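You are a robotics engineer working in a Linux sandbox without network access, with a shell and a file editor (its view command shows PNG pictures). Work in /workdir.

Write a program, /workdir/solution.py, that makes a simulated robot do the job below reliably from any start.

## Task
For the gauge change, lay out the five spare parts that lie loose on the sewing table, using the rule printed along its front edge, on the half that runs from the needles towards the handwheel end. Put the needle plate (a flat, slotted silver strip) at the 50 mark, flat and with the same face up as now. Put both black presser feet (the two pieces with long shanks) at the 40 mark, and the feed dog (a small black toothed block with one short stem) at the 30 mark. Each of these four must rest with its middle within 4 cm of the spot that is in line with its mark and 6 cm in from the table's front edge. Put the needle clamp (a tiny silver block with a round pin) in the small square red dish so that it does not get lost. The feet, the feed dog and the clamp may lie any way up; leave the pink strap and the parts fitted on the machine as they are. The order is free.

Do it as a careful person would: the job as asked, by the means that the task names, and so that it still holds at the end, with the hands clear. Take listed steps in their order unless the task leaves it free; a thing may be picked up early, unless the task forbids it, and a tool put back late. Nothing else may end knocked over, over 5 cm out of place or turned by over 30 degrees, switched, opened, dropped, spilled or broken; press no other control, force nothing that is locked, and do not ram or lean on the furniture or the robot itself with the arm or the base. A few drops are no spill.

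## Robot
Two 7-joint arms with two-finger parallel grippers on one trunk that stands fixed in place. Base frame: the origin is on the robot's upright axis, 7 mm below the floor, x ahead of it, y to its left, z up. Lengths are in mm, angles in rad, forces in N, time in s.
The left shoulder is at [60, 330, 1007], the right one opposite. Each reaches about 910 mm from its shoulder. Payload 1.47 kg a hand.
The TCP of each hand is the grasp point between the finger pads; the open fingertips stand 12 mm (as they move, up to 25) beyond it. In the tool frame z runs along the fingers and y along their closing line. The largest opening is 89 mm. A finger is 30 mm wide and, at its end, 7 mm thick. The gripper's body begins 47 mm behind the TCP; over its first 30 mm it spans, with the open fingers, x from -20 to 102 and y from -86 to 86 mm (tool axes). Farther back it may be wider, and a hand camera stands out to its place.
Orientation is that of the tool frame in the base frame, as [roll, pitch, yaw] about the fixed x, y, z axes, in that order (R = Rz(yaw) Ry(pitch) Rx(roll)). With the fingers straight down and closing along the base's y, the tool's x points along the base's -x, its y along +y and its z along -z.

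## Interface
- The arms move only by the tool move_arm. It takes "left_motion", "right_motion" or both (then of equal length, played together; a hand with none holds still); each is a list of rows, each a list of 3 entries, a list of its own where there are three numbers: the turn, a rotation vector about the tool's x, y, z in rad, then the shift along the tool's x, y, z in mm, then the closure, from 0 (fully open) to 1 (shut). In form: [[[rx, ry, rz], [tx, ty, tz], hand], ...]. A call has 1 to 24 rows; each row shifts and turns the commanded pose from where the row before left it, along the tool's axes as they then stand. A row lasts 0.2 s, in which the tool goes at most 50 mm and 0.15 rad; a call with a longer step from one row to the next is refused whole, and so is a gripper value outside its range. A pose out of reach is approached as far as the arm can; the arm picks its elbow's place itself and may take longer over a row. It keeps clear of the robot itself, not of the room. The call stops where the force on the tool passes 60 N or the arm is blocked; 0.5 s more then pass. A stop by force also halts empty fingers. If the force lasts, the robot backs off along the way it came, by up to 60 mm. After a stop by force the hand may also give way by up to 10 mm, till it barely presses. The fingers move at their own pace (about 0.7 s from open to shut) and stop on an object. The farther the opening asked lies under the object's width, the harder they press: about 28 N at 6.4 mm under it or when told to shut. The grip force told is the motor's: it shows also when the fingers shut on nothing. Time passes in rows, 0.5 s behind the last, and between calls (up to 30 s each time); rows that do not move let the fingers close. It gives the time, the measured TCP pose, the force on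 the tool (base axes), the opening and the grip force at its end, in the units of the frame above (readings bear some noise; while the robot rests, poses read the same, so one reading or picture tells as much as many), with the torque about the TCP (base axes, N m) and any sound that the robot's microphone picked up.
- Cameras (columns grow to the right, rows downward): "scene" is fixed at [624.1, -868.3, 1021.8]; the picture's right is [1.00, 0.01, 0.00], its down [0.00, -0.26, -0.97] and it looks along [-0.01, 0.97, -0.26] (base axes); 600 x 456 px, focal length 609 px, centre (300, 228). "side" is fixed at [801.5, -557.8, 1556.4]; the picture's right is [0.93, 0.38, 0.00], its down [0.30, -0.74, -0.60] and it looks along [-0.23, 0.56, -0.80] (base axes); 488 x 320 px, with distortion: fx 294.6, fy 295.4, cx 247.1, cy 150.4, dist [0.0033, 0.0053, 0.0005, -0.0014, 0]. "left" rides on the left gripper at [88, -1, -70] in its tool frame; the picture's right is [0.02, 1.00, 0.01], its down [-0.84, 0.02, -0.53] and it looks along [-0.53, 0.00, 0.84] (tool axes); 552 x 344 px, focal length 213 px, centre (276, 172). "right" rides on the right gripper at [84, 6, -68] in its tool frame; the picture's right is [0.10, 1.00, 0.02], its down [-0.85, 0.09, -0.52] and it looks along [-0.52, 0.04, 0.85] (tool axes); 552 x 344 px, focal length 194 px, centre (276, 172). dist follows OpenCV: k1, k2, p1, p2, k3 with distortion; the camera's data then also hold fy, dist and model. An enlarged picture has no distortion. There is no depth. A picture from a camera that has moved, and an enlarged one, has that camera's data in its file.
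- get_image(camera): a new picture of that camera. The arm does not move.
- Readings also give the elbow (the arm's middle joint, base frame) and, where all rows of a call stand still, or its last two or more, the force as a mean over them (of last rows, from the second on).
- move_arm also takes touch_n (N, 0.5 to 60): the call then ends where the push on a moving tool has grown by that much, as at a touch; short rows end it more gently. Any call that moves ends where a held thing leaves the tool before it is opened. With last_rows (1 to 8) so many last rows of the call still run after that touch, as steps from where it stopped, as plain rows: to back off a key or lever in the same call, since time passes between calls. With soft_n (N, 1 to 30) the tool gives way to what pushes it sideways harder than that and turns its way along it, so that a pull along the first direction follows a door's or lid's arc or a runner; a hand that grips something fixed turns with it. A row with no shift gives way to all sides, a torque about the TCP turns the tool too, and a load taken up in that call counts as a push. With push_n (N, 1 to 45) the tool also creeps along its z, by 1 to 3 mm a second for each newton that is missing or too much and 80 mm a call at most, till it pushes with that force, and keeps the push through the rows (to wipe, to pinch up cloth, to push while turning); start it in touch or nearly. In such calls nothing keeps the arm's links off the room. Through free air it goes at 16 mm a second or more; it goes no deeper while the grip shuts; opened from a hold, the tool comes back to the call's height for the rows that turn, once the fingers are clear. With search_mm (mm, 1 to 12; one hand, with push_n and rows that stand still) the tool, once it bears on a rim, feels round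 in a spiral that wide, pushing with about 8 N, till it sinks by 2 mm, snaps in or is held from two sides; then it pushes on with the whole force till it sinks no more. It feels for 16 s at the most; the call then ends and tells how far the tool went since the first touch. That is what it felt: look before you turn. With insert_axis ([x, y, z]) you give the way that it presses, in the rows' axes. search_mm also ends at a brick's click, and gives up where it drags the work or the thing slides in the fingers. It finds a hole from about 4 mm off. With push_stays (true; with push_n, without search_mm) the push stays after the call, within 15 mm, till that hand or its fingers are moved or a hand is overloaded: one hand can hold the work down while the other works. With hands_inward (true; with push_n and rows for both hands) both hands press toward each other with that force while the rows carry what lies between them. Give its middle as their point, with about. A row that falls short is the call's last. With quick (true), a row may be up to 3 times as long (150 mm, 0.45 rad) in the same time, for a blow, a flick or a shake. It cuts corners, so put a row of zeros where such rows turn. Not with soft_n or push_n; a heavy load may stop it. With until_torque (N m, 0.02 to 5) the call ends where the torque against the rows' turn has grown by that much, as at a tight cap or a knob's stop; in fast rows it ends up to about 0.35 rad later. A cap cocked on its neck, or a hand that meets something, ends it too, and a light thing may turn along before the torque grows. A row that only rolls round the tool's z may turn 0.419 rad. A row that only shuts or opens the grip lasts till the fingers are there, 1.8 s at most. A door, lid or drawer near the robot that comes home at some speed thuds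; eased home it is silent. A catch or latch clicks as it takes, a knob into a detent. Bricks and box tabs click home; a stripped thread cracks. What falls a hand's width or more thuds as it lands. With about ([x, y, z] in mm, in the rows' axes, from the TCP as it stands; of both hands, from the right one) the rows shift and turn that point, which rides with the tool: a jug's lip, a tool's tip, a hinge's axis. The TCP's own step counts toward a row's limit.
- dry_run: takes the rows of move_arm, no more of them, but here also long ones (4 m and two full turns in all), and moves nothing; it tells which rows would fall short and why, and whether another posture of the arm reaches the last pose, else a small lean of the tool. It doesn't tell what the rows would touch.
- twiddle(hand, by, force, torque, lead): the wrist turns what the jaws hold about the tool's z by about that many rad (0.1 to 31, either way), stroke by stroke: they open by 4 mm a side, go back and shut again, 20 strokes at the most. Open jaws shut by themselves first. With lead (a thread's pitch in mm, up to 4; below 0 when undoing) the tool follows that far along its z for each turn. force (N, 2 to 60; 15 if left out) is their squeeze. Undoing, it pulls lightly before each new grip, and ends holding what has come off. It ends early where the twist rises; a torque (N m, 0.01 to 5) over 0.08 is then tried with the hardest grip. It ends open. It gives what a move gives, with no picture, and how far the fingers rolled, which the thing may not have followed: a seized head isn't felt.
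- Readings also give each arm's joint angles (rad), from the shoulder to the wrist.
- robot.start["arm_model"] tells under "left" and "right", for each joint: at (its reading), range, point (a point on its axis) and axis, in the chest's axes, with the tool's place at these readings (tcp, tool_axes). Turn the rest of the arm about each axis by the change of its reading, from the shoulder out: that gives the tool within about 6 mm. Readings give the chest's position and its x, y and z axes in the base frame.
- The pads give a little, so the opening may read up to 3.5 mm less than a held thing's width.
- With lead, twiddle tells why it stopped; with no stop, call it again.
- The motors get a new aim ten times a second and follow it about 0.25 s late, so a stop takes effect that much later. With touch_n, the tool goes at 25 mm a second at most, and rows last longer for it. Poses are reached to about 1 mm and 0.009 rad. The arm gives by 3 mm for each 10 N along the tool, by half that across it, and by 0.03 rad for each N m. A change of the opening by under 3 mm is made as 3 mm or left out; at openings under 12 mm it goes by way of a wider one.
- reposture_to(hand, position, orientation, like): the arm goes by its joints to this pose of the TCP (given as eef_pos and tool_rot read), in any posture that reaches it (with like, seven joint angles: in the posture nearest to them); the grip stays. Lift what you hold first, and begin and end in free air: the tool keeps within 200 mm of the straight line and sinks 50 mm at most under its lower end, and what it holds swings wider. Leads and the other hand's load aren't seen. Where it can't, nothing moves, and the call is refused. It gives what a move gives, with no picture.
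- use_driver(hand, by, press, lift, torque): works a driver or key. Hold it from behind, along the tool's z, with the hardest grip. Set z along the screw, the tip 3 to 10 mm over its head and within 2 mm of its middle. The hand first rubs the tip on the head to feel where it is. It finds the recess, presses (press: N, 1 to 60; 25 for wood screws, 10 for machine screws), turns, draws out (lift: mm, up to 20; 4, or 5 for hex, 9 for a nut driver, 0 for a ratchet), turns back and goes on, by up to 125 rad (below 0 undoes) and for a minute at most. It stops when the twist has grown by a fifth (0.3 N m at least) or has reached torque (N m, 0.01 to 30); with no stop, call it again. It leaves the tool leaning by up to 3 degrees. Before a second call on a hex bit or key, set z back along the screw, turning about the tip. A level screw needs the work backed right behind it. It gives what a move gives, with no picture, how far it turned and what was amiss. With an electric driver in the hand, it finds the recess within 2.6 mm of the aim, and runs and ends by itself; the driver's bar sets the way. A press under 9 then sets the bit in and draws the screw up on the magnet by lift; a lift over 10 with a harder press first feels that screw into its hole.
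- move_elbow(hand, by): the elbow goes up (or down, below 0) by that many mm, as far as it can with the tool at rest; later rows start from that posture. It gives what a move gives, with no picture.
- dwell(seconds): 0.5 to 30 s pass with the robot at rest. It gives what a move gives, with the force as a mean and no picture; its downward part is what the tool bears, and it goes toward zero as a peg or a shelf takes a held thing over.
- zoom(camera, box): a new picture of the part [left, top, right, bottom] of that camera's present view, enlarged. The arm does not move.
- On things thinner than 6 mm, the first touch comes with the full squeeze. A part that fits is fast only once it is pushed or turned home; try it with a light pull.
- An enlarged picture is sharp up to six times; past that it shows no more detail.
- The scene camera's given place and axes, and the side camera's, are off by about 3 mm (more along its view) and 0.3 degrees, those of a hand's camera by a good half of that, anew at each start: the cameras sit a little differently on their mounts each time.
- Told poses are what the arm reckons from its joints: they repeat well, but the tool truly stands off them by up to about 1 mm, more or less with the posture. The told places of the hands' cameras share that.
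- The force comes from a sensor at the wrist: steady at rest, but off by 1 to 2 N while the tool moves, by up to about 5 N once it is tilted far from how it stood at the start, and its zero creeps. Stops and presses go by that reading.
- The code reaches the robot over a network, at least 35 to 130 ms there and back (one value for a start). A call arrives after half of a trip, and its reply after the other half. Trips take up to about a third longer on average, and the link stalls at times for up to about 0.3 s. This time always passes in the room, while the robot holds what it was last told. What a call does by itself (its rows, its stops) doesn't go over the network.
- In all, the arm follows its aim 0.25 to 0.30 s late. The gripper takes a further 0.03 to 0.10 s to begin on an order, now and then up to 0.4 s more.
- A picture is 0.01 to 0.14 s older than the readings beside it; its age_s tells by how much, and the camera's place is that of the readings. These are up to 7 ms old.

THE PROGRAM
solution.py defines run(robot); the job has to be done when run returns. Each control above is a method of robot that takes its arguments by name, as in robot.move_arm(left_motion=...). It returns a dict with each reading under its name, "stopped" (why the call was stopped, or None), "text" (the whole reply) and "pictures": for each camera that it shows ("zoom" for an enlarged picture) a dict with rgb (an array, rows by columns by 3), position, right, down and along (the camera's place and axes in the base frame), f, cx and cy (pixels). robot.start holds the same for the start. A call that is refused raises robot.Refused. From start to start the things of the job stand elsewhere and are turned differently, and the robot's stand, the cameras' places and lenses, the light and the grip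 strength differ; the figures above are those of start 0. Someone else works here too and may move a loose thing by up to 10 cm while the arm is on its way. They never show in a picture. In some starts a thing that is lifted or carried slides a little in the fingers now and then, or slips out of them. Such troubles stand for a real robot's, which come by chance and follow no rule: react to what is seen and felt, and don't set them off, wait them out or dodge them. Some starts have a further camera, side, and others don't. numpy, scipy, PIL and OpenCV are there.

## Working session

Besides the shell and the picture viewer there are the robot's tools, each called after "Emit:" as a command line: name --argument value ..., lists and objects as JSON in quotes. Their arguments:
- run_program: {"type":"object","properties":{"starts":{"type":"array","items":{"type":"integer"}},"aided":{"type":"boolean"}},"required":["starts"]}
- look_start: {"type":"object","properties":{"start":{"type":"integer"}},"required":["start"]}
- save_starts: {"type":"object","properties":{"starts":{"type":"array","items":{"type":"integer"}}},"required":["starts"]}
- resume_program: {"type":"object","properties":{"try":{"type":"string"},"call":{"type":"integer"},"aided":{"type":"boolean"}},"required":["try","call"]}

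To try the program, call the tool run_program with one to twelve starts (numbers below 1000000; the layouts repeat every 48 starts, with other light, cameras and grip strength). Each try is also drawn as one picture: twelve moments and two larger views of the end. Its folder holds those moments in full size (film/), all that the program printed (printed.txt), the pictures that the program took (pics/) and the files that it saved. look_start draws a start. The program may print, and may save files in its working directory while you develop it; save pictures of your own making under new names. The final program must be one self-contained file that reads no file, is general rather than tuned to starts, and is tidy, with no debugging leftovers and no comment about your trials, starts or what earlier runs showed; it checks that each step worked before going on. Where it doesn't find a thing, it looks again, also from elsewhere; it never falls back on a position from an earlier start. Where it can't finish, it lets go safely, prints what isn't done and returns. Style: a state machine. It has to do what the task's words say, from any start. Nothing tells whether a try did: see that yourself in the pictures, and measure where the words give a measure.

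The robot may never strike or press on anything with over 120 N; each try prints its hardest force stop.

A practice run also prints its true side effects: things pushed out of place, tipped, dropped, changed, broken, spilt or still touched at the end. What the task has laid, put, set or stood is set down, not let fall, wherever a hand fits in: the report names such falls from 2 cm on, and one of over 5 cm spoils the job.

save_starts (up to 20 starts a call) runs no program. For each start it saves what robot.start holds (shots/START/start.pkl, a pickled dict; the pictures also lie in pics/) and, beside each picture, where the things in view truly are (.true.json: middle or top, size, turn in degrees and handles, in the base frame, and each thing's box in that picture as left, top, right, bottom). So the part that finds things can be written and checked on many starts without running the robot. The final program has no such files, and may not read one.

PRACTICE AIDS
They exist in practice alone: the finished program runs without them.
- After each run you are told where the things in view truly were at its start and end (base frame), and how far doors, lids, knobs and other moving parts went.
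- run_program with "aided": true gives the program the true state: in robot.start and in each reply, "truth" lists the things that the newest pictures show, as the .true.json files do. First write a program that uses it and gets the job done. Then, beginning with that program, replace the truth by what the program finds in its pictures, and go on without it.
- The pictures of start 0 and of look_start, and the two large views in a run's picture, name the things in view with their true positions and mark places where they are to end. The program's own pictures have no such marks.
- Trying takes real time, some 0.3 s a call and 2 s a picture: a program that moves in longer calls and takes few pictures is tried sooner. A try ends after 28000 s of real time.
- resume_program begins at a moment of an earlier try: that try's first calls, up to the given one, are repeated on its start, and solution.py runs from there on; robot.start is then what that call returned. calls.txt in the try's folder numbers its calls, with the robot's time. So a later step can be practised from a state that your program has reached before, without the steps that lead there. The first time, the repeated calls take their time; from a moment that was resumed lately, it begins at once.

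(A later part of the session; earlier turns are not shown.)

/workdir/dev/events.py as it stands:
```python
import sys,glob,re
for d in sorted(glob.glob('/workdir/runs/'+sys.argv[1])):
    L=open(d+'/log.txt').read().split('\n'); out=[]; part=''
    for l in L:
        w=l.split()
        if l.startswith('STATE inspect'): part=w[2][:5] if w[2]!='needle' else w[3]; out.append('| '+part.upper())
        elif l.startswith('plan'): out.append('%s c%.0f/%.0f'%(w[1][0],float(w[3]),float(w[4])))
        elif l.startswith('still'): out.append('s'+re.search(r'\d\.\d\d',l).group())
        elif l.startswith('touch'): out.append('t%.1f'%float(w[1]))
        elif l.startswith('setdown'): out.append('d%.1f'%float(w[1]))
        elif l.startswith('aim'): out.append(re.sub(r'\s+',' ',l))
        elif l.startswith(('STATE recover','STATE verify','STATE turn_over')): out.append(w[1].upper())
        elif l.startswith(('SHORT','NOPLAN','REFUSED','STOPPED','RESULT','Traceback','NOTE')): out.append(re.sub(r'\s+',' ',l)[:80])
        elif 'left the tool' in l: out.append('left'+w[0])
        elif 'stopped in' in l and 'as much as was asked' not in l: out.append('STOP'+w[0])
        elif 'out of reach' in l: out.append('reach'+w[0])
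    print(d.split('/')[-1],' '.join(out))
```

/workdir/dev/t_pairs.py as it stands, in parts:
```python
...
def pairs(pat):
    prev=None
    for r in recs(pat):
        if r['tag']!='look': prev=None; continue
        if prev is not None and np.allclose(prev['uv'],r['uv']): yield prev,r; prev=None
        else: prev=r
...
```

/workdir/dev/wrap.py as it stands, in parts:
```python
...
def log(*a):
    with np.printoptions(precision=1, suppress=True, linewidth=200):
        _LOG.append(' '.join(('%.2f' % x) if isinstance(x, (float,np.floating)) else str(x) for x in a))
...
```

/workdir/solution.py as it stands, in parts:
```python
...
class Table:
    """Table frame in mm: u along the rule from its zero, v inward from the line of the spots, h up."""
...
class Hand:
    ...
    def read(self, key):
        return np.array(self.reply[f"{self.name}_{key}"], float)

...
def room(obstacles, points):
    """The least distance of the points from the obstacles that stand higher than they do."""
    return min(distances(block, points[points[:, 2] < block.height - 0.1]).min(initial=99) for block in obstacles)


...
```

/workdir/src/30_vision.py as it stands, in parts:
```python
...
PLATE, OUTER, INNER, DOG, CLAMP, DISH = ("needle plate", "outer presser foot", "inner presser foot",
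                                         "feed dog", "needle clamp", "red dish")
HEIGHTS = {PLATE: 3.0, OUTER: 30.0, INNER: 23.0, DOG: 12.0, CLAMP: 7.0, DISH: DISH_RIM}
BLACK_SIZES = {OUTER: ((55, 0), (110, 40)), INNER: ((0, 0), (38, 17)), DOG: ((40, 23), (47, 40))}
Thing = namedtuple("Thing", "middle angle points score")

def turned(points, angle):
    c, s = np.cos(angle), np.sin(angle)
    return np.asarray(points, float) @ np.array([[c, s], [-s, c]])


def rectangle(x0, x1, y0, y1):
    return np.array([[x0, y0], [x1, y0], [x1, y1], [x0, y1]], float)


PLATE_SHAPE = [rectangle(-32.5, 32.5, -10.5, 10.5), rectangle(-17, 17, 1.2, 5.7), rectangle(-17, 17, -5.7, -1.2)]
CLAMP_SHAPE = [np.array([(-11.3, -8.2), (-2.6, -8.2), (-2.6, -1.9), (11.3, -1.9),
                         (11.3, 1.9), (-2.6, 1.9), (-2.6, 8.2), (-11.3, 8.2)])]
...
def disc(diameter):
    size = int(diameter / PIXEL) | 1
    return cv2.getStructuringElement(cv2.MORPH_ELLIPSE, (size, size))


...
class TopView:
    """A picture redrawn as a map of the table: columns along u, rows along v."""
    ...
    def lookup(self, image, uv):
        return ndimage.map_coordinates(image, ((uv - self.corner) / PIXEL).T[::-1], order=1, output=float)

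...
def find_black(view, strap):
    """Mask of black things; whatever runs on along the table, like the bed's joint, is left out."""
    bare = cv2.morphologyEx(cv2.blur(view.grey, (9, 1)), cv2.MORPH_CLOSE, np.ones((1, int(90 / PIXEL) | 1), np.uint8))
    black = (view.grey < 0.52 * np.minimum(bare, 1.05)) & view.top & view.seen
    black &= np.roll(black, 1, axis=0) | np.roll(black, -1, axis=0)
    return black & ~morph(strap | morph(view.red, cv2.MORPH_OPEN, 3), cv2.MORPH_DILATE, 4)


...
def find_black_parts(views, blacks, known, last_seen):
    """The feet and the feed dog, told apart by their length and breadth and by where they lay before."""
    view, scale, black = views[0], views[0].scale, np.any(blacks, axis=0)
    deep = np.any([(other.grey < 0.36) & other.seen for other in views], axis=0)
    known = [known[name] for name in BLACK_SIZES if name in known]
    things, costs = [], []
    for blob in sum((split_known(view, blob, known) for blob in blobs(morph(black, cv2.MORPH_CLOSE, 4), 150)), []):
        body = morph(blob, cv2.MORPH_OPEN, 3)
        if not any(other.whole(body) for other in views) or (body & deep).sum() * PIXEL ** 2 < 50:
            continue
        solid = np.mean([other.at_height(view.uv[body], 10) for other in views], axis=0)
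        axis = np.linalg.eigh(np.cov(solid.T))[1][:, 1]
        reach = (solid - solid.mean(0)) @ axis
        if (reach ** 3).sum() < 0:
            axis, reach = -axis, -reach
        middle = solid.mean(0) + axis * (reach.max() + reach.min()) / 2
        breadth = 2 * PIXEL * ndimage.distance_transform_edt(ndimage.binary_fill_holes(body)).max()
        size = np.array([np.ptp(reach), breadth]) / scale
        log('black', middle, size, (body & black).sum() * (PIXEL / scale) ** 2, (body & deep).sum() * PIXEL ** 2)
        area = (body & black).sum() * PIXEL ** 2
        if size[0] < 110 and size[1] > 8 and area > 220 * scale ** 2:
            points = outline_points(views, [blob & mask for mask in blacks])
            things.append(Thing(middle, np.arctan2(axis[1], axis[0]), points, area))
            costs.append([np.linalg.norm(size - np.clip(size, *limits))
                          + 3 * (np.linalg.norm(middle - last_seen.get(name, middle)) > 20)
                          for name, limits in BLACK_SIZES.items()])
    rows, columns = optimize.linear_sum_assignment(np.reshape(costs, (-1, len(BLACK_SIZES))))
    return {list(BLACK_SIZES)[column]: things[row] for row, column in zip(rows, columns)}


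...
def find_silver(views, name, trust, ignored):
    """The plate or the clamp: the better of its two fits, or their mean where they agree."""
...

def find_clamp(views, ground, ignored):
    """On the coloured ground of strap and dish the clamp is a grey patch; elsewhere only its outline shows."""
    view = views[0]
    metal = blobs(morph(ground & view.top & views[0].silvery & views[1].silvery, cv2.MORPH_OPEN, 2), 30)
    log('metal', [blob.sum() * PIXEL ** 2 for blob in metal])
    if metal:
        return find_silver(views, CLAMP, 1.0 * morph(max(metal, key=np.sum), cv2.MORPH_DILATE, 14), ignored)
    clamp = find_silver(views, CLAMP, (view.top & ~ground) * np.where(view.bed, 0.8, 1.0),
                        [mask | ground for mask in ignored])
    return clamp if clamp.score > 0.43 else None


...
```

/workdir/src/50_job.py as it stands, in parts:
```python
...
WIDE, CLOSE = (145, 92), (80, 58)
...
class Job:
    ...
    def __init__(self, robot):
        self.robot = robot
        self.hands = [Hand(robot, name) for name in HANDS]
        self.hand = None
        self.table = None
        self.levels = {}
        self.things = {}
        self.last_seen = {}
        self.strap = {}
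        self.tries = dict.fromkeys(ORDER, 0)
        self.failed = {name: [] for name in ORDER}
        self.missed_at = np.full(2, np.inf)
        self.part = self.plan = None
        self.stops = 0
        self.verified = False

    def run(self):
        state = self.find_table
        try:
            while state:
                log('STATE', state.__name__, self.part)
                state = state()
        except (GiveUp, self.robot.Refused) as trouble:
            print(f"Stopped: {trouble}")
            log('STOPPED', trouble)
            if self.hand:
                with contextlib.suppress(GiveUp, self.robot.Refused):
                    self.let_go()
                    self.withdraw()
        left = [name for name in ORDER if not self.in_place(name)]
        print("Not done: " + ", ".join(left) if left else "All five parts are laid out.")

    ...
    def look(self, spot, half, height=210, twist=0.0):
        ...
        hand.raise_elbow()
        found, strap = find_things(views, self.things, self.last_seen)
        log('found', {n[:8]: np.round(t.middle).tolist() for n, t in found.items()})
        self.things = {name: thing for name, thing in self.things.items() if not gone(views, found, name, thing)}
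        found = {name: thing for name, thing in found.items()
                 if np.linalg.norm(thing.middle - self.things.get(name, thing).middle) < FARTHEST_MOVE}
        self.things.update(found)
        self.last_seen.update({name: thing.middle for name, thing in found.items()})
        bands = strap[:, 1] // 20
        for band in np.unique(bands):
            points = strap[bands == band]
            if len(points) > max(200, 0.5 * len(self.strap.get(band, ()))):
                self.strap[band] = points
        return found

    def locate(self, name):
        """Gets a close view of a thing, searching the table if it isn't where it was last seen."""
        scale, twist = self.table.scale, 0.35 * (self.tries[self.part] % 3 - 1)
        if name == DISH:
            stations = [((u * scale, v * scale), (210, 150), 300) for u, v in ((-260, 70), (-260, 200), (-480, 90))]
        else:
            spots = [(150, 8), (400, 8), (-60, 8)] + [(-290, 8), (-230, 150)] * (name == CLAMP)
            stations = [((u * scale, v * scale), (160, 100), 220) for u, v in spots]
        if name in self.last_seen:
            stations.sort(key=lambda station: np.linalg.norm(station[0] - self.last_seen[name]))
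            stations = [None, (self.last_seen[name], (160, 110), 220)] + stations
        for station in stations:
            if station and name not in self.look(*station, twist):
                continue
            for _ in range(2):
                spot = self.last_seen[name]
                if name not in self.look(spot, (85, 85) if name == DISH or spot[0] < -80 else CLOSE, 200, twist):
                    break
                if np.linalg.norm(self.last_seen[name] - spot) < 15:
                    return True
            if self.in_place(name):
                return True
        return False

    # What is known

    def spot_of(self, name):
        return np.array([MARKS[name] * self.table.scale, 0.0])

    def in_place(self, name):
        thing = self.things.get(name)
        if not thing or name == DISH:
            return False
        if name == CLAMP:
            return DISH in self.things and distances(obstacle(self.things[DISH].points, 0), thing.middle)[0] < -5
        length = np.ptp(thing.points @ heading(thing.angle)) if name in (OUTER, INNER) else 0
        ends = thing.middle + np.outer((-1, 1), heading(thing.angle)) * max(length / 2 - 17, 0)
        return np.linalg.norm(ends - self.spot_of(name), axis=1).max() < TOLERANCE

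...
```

```bash
cd /workdir && python3 - <<'E'
def sub(f,a,b,n=1):
    s=open(f).read(); assert s.count(a)==n,(f,a,s.count(a)); open(f,'w').write(s.replace(a,b))
V='src/30_vision.py'; J='src/50_job.py'
sub(V,'''    """Mask of black things; whatever runs on along the table, like the bed's joint, is left out."""
''','''    """Mask of black things, without the bed's long joint and its polished covers, which mirror the room."""
''')
sub(V,"""    black = (view.grey < 0.52 * np.minimum(bare, 1.05)) & view.top & view.seen
""","""    covers = view.bed & (view.uv[..., 0] < 44 * view.scale)
    black = (view.grey < 0.52 * np.minimum(bare, 1.05)) & view.top & view.seen & ~covers
""")
sub(V,"INNER: ((0, 0), (38, 17))","INNER: ((30, 0), (38, 17))")
sub(V,"""    rows, columns = optimize.linear_sum_assignment(np.reshape(costs, (-1, len(BLACK_SIZES))))
    return {list(BLACK_SIZES)[column]: things[row] for row, column in zip(rows, columns)}
""","""    costs = np.minimum(np.reshape(costs, (-1, len(BLACK_SIZES))), NO_MATCH)
    return {list(BLACK_SIZES)[column]: things[row] for row, column in zip(*optimize.linear_sum_assignment(costs))
            if costs[row, column] < NO_MATCH}
""")
sub(V,"""Thing = namedtuple(""","""NO_MATCH = 16.0
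Thing = namedtuple(""")
sub(V,'''def find_clamp(views, ground, ignored):
''','''def face_of(views, plate):
    """Which face of the plate is up, as 1 or -1, told by the corner that has the pin hole."""
    corners = rectangle(-1, 1, -1, 1)
    holes = plate.middle + turned(corners * PIN_HOLE * views[0].scale, plate.angle)
    dots = sum(cv2.morphologyEx(np.log(cv2.blur(view.grey, (3, 3)) + 0.1), cv2.MORPH_BLACKHAT, disc(4))
               for view in views)
    return corners[views[0].lookup(cv2.dilate(dots, disc(1.5)), holes).argmax()].prod()


def find_clamp(views, ground, ignored):
''')
sub(V,"""CLAMP_SHAPE = [""","""PIN_HOLE = (29.8, 7.0)
CLAMP_SHAPE = [""")
sub(J,"""        self.strap = {}
""","""        self.strap = {}
        self.faces = []
""")
sub(J,"""        bands = strap[:, 1] // 20
""","""        if PLATE in found and np.linalg.norm(found[PLATE].middle - spot) < 15:
            self.faces.append(face_of(views, found[PLATE]))
        bands = strap[:, 1] // 20
""")
sub(J,"""        print("Not done: " +""","""        if self.faces[:1] != self.faces[-1:]:
            left.append("the needle plate has turned over")
        print("Not done: " +""")
sub(J,"""            if self.in_place(name):
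                return True
        return False
""","""            if self.in_place(name):
                return True
            self.things.pop(name, None)
        return False
""")
sub(J,"""        length = np.ptp(thing.points @ heading""","""        # Till the inner foot has come, the outer one must leave it the near side of their mark.
        if name == OUTER and not self.in_place(INNER) and thing.middle[0] < self.spot_of(name)[0] + 6:
            return False
        length = np.ptp(thing.points @ heading""")
E
cat > /tmp/t.py <<'E'
exec(open('/workdir/dev/t_pairs.py').read().split("if __name__")[0])
out=[]
for a,b in pairs('01[4689]*'):
    if a['part']!=PLATE or tuple(a['half'])!=CLOSE: continue
    T=Table(*a['table']); vs=[TopView(T,r['pic'],r['uv'],r['half']) for r in (a,b)]
    p=find_silver(vs,PLATE,1.0*vs[0].top,[~v.seen for v in vs])
    if p.score<0.52 or np.linalg.norm(p.middle-a['uv'])>15: continue
    corners = rectangle(-1, 1, -1, 1)
    holes = p.middle + turned(corners * PIN_HOLE * T.scale, p.angle)
    dots = sum(cv2.morphologyEx(np.log(cv2.blur(view.grey, (3, 3)) + 0.1), cv2.MORPH_BLACKHAT, disc(4)) for view in vs)
    d=np.sort(vs[0].lookup(cv2.dilate(dots, disc(1.5)), holes))
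    out.append((d[-1]/(d[-2]+1e-3),face_of(vs,p),d[-1],b['run']))
print(len(out),set(o[1] for o in out)); print([('%.1f %.2f'%(o[0],o[2]),o[3]) for o in sorted(out)[:5]])
E
python3 /tmp/t.py; cat src/*.py dev/wrap.py dev/exp_faults.py > solution.py
```

```text
70 {np.float64(1.0)}
[('47.5 1.28', '016_33:20'), ('60.9 1.14', '018_29:12'), ('62.1 1.03', '016_29:12'), ('67.1 1.96', '014_18:12'), ('69.6 1.61', '016_33:23')]
```

Emit:
run_program --starts '[49,62,51,60]' --aided true

```text
start 49: the program ran to its end; ended at 479 s after 233 calls; force stops 0; side effects: none; picture: runs/020_start49/film.png
truly, at the start (base frame, mm): three eighths needle plate middle [676.0, -131.0, 771.0], turned -128.0 degrees; 50 cm mark of the table rule top [637.0, -418.0, 769.0], turned -93.0 degrees; three eighths outer presser foot middle [703.0, -61.0, 778.0], turned -92.0 degrees; 40 cm mark of the table rule top [643.0, -315.0, 769.0], turned -93.0 degrees; three eighths inner presser foot middle [682.0, -59.0, 785.0], turned -95.0 degrees; three eighths feed dog middle [677.0, 14.0, 774.0], turned -86.0 degrees; 30 cm mark of the table rule top [649.0, -213.0, 769.0], turned -93.0 degrees; three eighths needle clamp middle [710.0, 46.0, 773.0], turned -27.0 degrees; screw dish top [706.0, 488.0, 774.0], turned -82.0 degrees; left tension knob middle [762.0, 113.0, 884.0], turned to 0.0 degrees (shut -120.0, open 120.0); right tension knob middle [760.0, 76.0, 892.0], turned to 0.0 degrees (shut -120.0, open 120.0); thread take-up link middle [779.0, 61.0, 962.0], turned to 0.0 degrees (shut 0.0, open 52.0); three eighths presser foot sole middle [677.0, -59.0, 783.0], turned to 27.0 degrees (shut -4.0, open 27.0); denim strap middle [664.0, 117.0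, 689.0], its own corners [[409.0, 224.0, 539.0], [382.0, 156.0, 539.0], [981.0, 45.0, 771.0], [988.0, 118.0, 771.0]], 81% lying open; bobbin winder lever middle [798.0, -279.0, 1002.0], turned to 0.0 degrees (shut 0.0, open 25.0); winder spindle middle [803.0, -253.0, 1000.0], turned to 0.0 degrees (shut 0.0, open 360.0)
truly, at the end (base frame, mm): three eighths needle plate middle [638.0, -417.0, 771.0], turned -128.0 degrees; 50 cm mark of the table rule top [637.0, -418.0, 769.0], turned -93.0 degrees; three eighths outer presser foot middle [653.0, -339.0, 788.0], turned -95.0 degrees; 40 cm mark of the table rule top [643.0, -315.0, 769.0], turned -93.0 degrees; three eighths inner presser foot middle [644.0, -294.0, 778.0], turned 175.0 degrees; three eighths feed dog middle [651.0, -212.0, 774.0], turned -110.0 degrees; 30 cm mark of the table rule top [649.0, -213.0, 769.0], turned -93.0 degrees; three eighths needle clamp middle [699.0, 484.0, 777.0], turned 14.0 degrees; screw dish top [706.0, 488.0, 774.0], turned -82.0 degrees; three eighths presser foot sole middle [632.0, -335.0, 772.0], turned to 27.0 degrees (shut -4.0, open 27.0); screw dish middle [706.0, 488.0, 777.0], turned -82.0 degrees; handwheel middle [797.0, -356.0, 933.0], turned to 0.0 degrees (shut 0.0, open 360.0); reverse lever middle [750.0, -308.0, 840.0], turned to -0.0 degrees (shut 0.0, open 24.0); speed knob middle [783.0, -487.0, 794.0], turned to 0.0 degrees (shut -70.0, open 70.0); power switch middle [784.0, -554.0, 810.0], turned to -13.0 degrees (shut -13.0, open 13.0); bobbin winder lever middle [798.0, -279.0, 1002.0], turned to 0.0 degrees (shut 0.0, open 25.0)
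truly, parts that move: left tension knob turns from -120 (shut) to 120 (open) degrees: 0 at the start, 0 to 0 on the way, 0 at the end; right tension knob turns from -120 (shut) to 120 (open) degrees: 0 at the start, 0 to 0 on the way, 0 at the end; thread take-up link turns from 0 (shut) to 52 (open) degrees: 0 at the start, 0 to 0 on the way, 0 at the end; three eighths presser foot sole turns from -4 (shut) to 27 (open) degrees: 27 at the start, 26.9 to 27 on the way, 27 at the end; bobbin winder lever turns from 0 (shut) to 25 (open) degrees: 0 at the start, 0 to 0 on the way, 0 at the end; winder spindle turns from 0 (shut) to 360 (open) degrees: 0 at the start, 0 to 0 on the way, 0 at the end; stitch length dial turns from -192 (shut) to 135 (open) degrees: 0 at the start, 0 to 0 on the way, 0 at the end; reverse lever turns from 0 (shut) to 24 (open) degrees: -0 at the start, -0 to -0 on the way, -0 at the end
The outer presser foot didn't arrive (slipped); taking it up again.
The inner presser foot didn't arrive (slipped); taking it up again.
The feed dog didn't arrive (slipped); taking it up again.
The needle clamp didn't arrive (slipped); taking it up again.
All five parts are laid out.

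start 62: the program ran to its end; ended at 871 s after 433 calls; force stops 0; side effects: none; picture: runs/020_start62/film.png
truly, at the start (base frame, mm): three eighths needle plate middle [678.0, 16.0, 713.0], turned -95.0 degrees; 50 cm mark of the table rule top [723.0, -272.0, 712.0], turned -84.0 degrees; three eighths outer presser foot middle [727.0, 62.0, 719.0], turned -82.0 degrees; 40 cm mark of the table rule top [712.0, -178.0, 712.0], turned -84.0 degrees; three eighths inner presser foot middle [707.0, 61.0, 726.0], turned -85.0 degrees; three eighths feed dog middle [691.0, 127.0, 716.0], turned -77.0 degrees; 30 cm mark of the table rule top [701.0, -84.0, 712.0], turned -84.0 degrees; three eighths needle clamp middle [716.0, 161.0, 715.0], turned -18.0 degrees; screw dish top [806.0, 402.0, 716.0], turned 140.0 degrees; left tension knob middle [753.0, 230.0, 818.0], turned to 0.0 degrees (shut -120.0, open 120.0); right tension knob middle [757.0, 196.0, 825.0], turned to 0.0 degrees (shut -120.0, open 120.0); thread take-up link middle [777.0, 186.0, 889.0], turned to 0.0 degrees (shut 0.0, open 52.0); stitch key middle [770.0, 152.0, 839.0], slid to -0.0 (shut 0.0, open 3.0); lamp key middle [773.0, 133.0, 839.0], slid to -0.0 (shut 0.0, open 3.0); three eighths presser foot sole middle [703.0, 61.0, 725.0], turned to 27.0 degrees (shut -4.0, open 27.0); quarter inch needle clamp middle [803.0, 213.0, 776.0], turned -84.0 degrees
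truly, at the end (base frame, mm): three eighths needle plate middle [725.0, -271.0, 713.0], turned -95.0 degrees; 50 cm mark of the table rule top [723.0, -272.0, 712.0], turned -84.0 degrees; three eighths outer presser foot middle [697.0, -149.0, 719.0], turned 39.0 degrees; 40 cm mark of the table rule top [712.0, -178.0, 712.0], turned -84.0 degrees; three eighths inner presser foot middle [717.0, -203.0, 718.0], turned -102.0 degrees; three eighths feed dog middle [689.0, -61.0, 716.0], turned -116.0 degrees; 30 cm mark of the table rule top [701.0, -84.0, 712.0], turned -84.0 degrees; three eighths needle clamp middle [809.0, 405.0, 719.0], turned -13.0 degrees; screw dish top [806.0, 402.0, 716.0], turned 140.0 degrees; left tension knob middle [753.0, 230.0, 818.0], turned to 0.0 degrees (shut -120.0, open 120.0); screw dish middle [806.0, 402.0, 719.0], turned 140.0 degrees; right tension knob middle [757.0, 196.0, 825.0], turned to 0.0 degrees (shut -120.0, open 120.0)
truly, parts that move: left tension knob turns from -120 (shut) to 120 (open) degrees: 0 at the start, 0 to 0 on the way, 0 at the end; right tension knob turns from -120 (shut) to 120 (open) degrees: 0 at the start, 0 to 0 on the way, 0 at the end; thread take-up link turns from 0 (shut) to 52 (open) degrees: 0 at the start, 0 to 0 on the way, 0 at the end; stitch key slides from 0 (shut) to 3 (open) mm: -0 at the start, -0 to -0 on the way, -0 at the end; lamp key slides from 0 (shut) to 3 (open) mm: -0 at the start, -0 to -0 on the way, -0 at the end; three eighths presser foot sole turns from -4 (shut) to 27 (open) degrees: 27 at the start, 25.3 to 27 on the way, 25.5 at the end; bobbin winder lever turns from 0 (shut) to 25 (open) degrees: 0 at the start, 0 to 0 on the way, 0 at the end;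 stitch length dial turns from -192 (shut) to 135 (open) degrees: 0 at the start, 0 to 0 on the way, 0 at the end
The outer presser foot didn't arrive (slipped); taking it up again.
The inner presser foot didn't arrive (slipped); taking it up again.
The feed dog didn't arrive (slipped); taking it up again.
The needle clamp didn't arrive (slipped); taking it up again.
All five parts are laid out.

start 51: the program ran to its end; ended at 495 s after 243 calls; force stops 0; side effects: none; picture: runs/020_start51/film.png
truly, at the start (base frame, mm): three eighths needle plate middle [602.0, -58.0, 709.0], turned -156.0 degrees; 50 cm mark of the table rule top [603.0, -338.0, 708.0], turned -96.0 degrees; three eighths outer presser foot middle [677.0, -21.0, 715.0], turned -95.0 degrees; 40 cm mark of the table rule top [613.0, -246.0, 708.0], turned -96.0 degrees; three eighths inner presser foot middle [658.0, -18.0, 722.0], turned -98.0 degrees; three eighths feed dog middle [657.0, 49.0, 712.0], turned -89.0 degrees; 30 cm mark of the table rule top [622.0, -154.0, 708.0], turned -96.0 degrees; three eighths needle clamp middle [688.0, 75.0, 711.0], turned -30.0 degrees; screw dish top [699.0, 321.0, 711.0], turned 129.0 degrees; left tension knob middle [738.0, 134.0, 811.0], turned to 0.0 degrees (shut -120.0, open 120.0); right tension knob middle [734.0, 101.0, 818.0], turned to 0.0 degrees (shut -120.0, open 120.0); thread take-up link middle [751.0, 86.0, 880.0], turned to 0.0 degrees (shut 0.0, open 52.0); stitch key middle [738.0, 56.0, 831.0], slid to -0.0 (shut 0.0, open 3.0); lamp key middle [736.0, 37.0, 831.0], slid to -0.0 (shut 0.0, open 3.0); screw dish middle [699.0, 321.0, 714.0], turned 129.0 degrees; bobbin winder lever middle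 [753.0, -220.0, 917.0], turned to 0.0 degrees (shut 0.0, open 25.0)
truly, at the end (base frame, mm): three eighths needle plate middle [604.0, -338.0, 709.0], turned -156.0 degrees; 50 cm mark of the table rule top [603.0, -338.0, 708.0], turned -96.0 degrees; three eighths outer presser foot middle [616.0, -261.0, 715.0], turned -84.0 degrees; 40 cm mark of the table rule top [613.0, -246.0, 708.0], turned -96.0 degrees; three eighths inner presser foot middle [616.0, -224.0, 715.0], turned -169.0 degrees; three eighths feed dog middle [611.0, -142.0, 712.0], turned 12.0 degrees; 30 cm mark of the table rule top [622.0, -154.0, 708.0], turned -96.0 degrees; three eighths needle clamp middle [700.0, 321.0, 714.0], turned 9.0 degrees; screw dish top [699.0, 320.0, 711.0], turned 129.0 degrees; three eighths presser foot sole middle [593.0, -262.0, 720.0], turned to 26.6 degrees (shut -4.0, open 27.0); screw dish middle [699.0, 320.0, 714.0], turned 129.0 degrees; power switch middle [729.0, -466.0, 744.0], turned to -13.0 degrees (shut -13.0, open 13.0); speed knob middle [731.0, -407.0, 730.0], turned to 0.0 degrees (shut -70.0, open 70.0); handwheel middle [749.0, -290.0, 855.0], turned to 0.0 degrees (shut 0.0, open 360.0); reverse lever middle [709.0, -244.0, 771.0], turned to -0.0 degrees (shut 0.0, open 24.0); bobbin winder lever middle [753.0, -220.0, 917.0], turned to 0.0 degrees (shut 0.0, open 25.0)
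truly, parts that move: left tension knob turns from -120 (shut) to 120 (open) degrees: 0 at the start, 0 to 0 on the way, 0 at the end; right tension knob turns from -120 (shut) to 120 (open) degrees: 0 at the start, 0 to 0 on the way, 0 at the end; thread take-up link turns from 0 (shut) to 52 (open) degrees: 0 at the start, 0 to 0 on the way, 0 at the end; stitch key slides from 0 (shut) to 3 (open) mm: -0 at the start, -0 to -0 on the way, -0 at the end; lamp key slides from 0 (shut) to 3 (open) mm: -0 at the start, -0 to -0 on the way, -0 at the end; bobbin winder lever turns from 0 (shut) to 25 (open) degrees: 0 at the start, 0 to 0 on the way, 0 at the end; winder spindle turns from 0 (shut) to 360 (open) degrees: 0 at the start, 0 to 0 on the way, 0 at the end; handwheel turns from 0 (shut) to 360 (open) degrees: 0 at the start, 0 to 0 on the way, 0 at the end
The outer presser foot didn't arrive (slipped); taking it up again.
The inner presser foot didn't arrive (slipped); taking it up again.
The feed dog didn't arrive (slipped); taking it up again.
The needle clamp didn't arrive (slipped); taking it up again.
All five parts are laid out.

start 60: the program ran to its end; ended at 576 s after 285 calls; force stops 0; side effects: none; picture: runs/020_start60/film.png
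truly, at the start (base frame, mm): three eighths needle plate middle [695.0, -127.0, 799.0], turned -103.0 degrees; 50 cm mark of the table rule top [666.0, -406.0, 798.0], turned -96.0 degrees; three eighths outer presser foot middle [751.0, -47.0, 806.0], turned -95.0 degrees; 40 cm mark of the table rule top [677.0, -302.0, 798.0], turned -96.0 degrees; three eighths inner presser foot middle [729.0, -44.0, 814.0], turned -98.0 degrees; three eighths feed dog middle [728.0, 31.0, 802.0], turned -89.0 degrees; 30 cm mark of the table rule top [688.0, -198.0, 798.0], turned -96.0 degrees; three eighths needle clamp middle [763.0, 61.0, 801.0], turned -30.0 degrees; screw dish top [803.0, 303.0, 802.0], turned 146.0 degrees; right tension knob middle [815.0, 90.0, 923.0], turned to 0.0 degrees (shut -120.0, open 120.0); left tension knob middle [819.0, 127.0, 914.0], turned to 0.0 degrees (shut -120.0, open 120.0); thread take-up link middle [835.0, 74.0, 993.0], turned to 0.0 degrees (shut 0.0, open 52.0); stitch key middle [819.0, 39.0, 938.0], slid to -0.0 (shut 0.0, open 3.0); three eighths presser foot sole middle [725.0, -43.0, 812.0], turned to 27.0 degrees (shut -4.0, open 27.0); stitch length dial middle [779.0, -201.0, 851.0], turned to 0.0 degrees (shut -192.0, open 135.0); lamp key middle [817.0, 17.0, 938.0], slid to -0.0 (shut 0.0, open 3.0)
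truly, at the end (base frame, mm): three eighths needle plate middle [667.0, -407.0, 799.0], turned -112.0 degrees; 50 cm mark of the table rule top [666.0, -406.0, 798.0], turned -96.0 degrees; three eighths outer presser foot middle [683.0, -307.0, 816.0], turned -38.0 degrees; 40 cm mark of the table rule top [677.0, -302.0, 798.0], turned -96.0 degrees; three eighths inner presser foot middle [679.0, -277.0, 806.0], turned -164.0 degrees; three eighths feed dog middle [689.0, -198.0, 802.0], turned -112.0 degrees; 30 cm mark of the table rule top [688.0, -198.0, 798.0], turned -96.0 degrees; three eighths needle clamp middle [797.0, 304.0, 806.0], turned -14.0 degrees; screw dish top [803.0, 302.0, 802.0], turned 146.0 degrees; three eighths presser foot sole middle [668.0, -323.0, 800.0], turned to 26.8 degrees (shut -4.0, open 27.0); handwheel middle [831.0, -352.0, 964.0], turned to 0.0 degrees (shut 0.0, open 360.0); power switch middle [808.0, -552.0, 839.0], turned to -13.0 degrees (shut -13.0, open 13.0); reverse lever middle [786.0, -300.0, 869.0], turned to -0.0 degrees (shut 0.0, open 24.0); speed knob middle [810.0, -484.0, 823.0], turned to 0.0 degrees (shut -70.0, open 70.0)
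truly, parts that move: right tension knob turns from -120 (shut) to 120 (open) degrees: 0 at the start, 0 to 0 on the way, 0 at the end; left tension knob turns from -120 (shut) to 120 (open) degrees: 0 at the start, 0 to 0 on the way, 0 at the end; thread take-up link turns from 0 (shut) to 52 (open) degrees: 0 at the start, 0 to 0 on the way, 0 at the end; stitch key slides from 0 (shut) to 3 (open) mm: -0 at the start, -0 to -0 on the way, -0 at the end; three eighths presser foot sole turns from -4 (shut) to 27 (open) degrees: 27 at the start, 24 to 27 on the way, 26.8 at the end; stitch length dial turns from -192 (shut) to 135 (open) degrees: 0 at the start, 0 to 0 on the way, 0 at the end; lamp key slides from 0 (shut) to 3 (open) mm: -0 at the start, -0 to -0 on the way, -0 at the end; reverse lever turns from 0 (shut) to 24 (open) degrees: -0 at the start, -0 to -0 on the way, -0 at the end
The outer presser foot didn't arrive (slipped); taking it up again.
The inner presser foot didn't arrive (slipped); taking it up again.
The feed dog didn't arrive (slipped); taking it up again.
The needle clamp didn't arrive (slipped); taking it up again.
All five parts are laid out.
```

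```bash
cd /workdir && python3 dev/final.py; python3 dev/events.py '020*' | sed 's/SHORT[^]]*][^]]*]/S/g; s/ s[01]\.[0-9]*//g; s/NOTE dropped RECOVER/DROP/g' | grep '_start6'; sed -n '/NOTE dropped/,/STATE inspect feed/p' runs/020_start62/log.txt | grep 'TRUE\|^black\|^plan\|NOTE\|STATE insp\|setdown' | cut -c1-135 | sed 's/presser foot //' | head -48
```

```text
1275 lines; longest 123
020_start60 | PLATE r c0/0 t-2.1 d-2.2 | OUTER r c1/1 t-1.4 left#50 DROP | OUTER r c1/1 t-1.4 left#80 d-0.6 | INNER r c0/0 t-1.9 DROP | INNER r c0/0 t-2.2 d-1.1 | OUTER | FEED r c1/1 t-0.9 DROP | FEED r c0/0 t-1.5 d-1.8 | CLAMP l c8/8 t-0.9 DROP | CLAMP NOTE dish faked l c11/11 t-4.2 aim [ 53.9 -37. ] l c11/11 aim [-1. 0.2] d0.4 VERIFY | OUTER r c0/0 t-2.3 d-1.7 VERIFY RESULT OK plate 1 outer 8 inner 25 dog 1 clamp 6 calls 285
020_start62 | PLATE r c0/0 t1.9 d1.9 | OUTER r c1/1 t2.8 DROP | OUTER r c4/4 t3.5 left#81 left#82 d5.0 | OUTER r c0/0 t1.8 left#108 d2.7 | OUTER r c0/4 t1.7 d2.5 | OUTER r c0/0 t1.9 d2.4 | OUTER r c1/1 t2.1 d3.2 | OUTER r c1/1 t1.6 d2.4 | OUTER r c0/4 t1.5 d2.4 | OUTER r c0/0 t2.0 d2.7 | INNER r c1/1 t2.4 DROP | INNER r c3/3 t1.8 d2.7 | FEED l c2/2 t1.4 DROP | FEED l c1/1 t0.8 d0.8 | CLAMP l c9/9 t0.9 DROP | CLAMP NOTE dish faked l c11/11 t-1.8 aim [57.5 52.9] l c11/11 aim [-0.7 -2.6] d0.3 VERIFY RESULT OK plate 2 outer 33 inner 25 dog 26 clamp 4 calls 433
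NOTE dropped
STATE inspect outer presser foot
black [365.9   1.5] [57.3 28.4] 1162.52 911.75
plan right cost 3.51 3.51 turn 96.00 yaw 193.51 243.51 lean [35.   8.4] [16.1 32.2] w 38.82 50.82 to [404.7   0. ] lift 28.76
     TRUE outer [364.  12.   9.] -> [360.  10.  10.] yaw -72.00 tilt 77
     TRUE outer [359.  10.   9.] -> [359.  34.  19.] yaw -64.00 tilt 77
     TRUE outer [359.  34.  19.] -> [394.   0.  33.] yaw -13.00 tilt 77
     TRUE outer [394.   0.  33.] -> [393.  -1.   9.] yaw -13.00 tilt 76
setdown 5.03
black [405.3  -5.1] [66.9 22.1] 1079.96 838.50
STATE inspect outer presser foot
black [404.8  -5.1] [67.1 21.8] 1083.87 826.75
plan right cost 0.00 0.00 turn 90.00 yaw 252.40 302.40 lean [-0. -0.] [0. 0.] w 35.36 47.36 to [356.7 -12. ] lift 26.92
     TRUE outer [394.  -1.   9.] -> [394.  -5.   9.] yaw -5.00 tilt 76
     TRUE outer [394.  -5.   9.] -> [373.   6.  21.] yaw -5.00 tilt 77
     TRUE outer [373.   6.  21.] -> [349. -21.  33.] yaw 45.00 tilt 77
     TRUE outer [349. -21.  33.] -> [349. -20.   9.] yaw 45.00 tilt 76
setdown 2.71
black [357.8 -12.9] [64.6 22.2] 1090.28 805.50
STATE inspect outer presser foot
black [358.4 -12.6] [65.5 21.4] 1110.92 862.75
plan right cost 0.00 4.00 turn 90.00 yaw 308.41 248.41 lean [ 0. -0.] [0. 0.] w 36.39 48.39 to [404.7  -6. ] lift 26.78
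     TRUE outer [351. -22.  10.] -> [332. -35.  21.] yaw 51.00 tilt 76
     TRUE outer [332. -35.  21.] -> [393.  -5.  34.] yaw -10.00 tilt 76
     TRUE outer [393.  -5.  34.] -> [394.  -5.  10.] yaw -9.00 tilt 76
setdown 2.50
black [405.1  -8.4] [66.3 21.3] 1064.34 817.25
STATE inspect outer presser foot
black [405.   -8.4] [66.1 20.8] 1016.09 792.50
plan right cost 0.00 0.00 turn 90.00 yaw 259.57 289.57 lean [-0. -0.] [0. 0.] w 35.26 47.26 to [352.7 -12. ] lift 27.78
     TRUE outer [394.  -6.   9.] -> [394.  -9.  10.] yaw -1.00 tilt 76
     TRUE outer [394.  -9.  10.] -> [372.  -3.  22.] yaw -1.00 tilt 76
     TRUE outer [372.  -3.  22.] -> [345. -18.  34.] yaw 30.00 tilt 76
     TRUE outer [345. -18.  34.] -> [344. -18.  10.] yaw 30.00 tilt 76
setdown 2.40
black [355.9 -13.6] [66.6 21.8] 1059.32 814.25
STATE inspect outer presser foot
black [355.5 -13.8] [66.6 21.8] 1057.65 803.00
plan right cost 0.56 0.56 turn 90.00 yaw 296.14 266.14 lean [-3.5  7.2] [0.5 8. ] w 35.32 47.32 to [404.7   6. ] lift 27.26
     TRUE outer [346. -21.  10.] -> [323. -31.  20.] yaw 37.00 tilt 77
     TRUE outer [323. -31.  20.] -> [393.   3.  33.] yaw 7.00 tilt 77
     TRUE outer [393.   3.  33.] -> [392.   3.  10.] yaw 7.00 tilt 76
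setdown 3.18
black [403.8   3.2] [66.  20.3] 996.01 759.25
STATE inspect outer presser foot
black [403.7   3.5] [66.9 21. ] 1017.49 791.50
plan right cost 0.76 0.76 turn 90.00 yaw 275.40 305.40 lean [ 0. -0.] [0. 0.] w 34.35 46.35 to [352.7 -12. ] lift 27.78
     TRUE outer [394.  -1.  10.] -> [370.  -1.  21.] yaw 17.00 tilt 76
```

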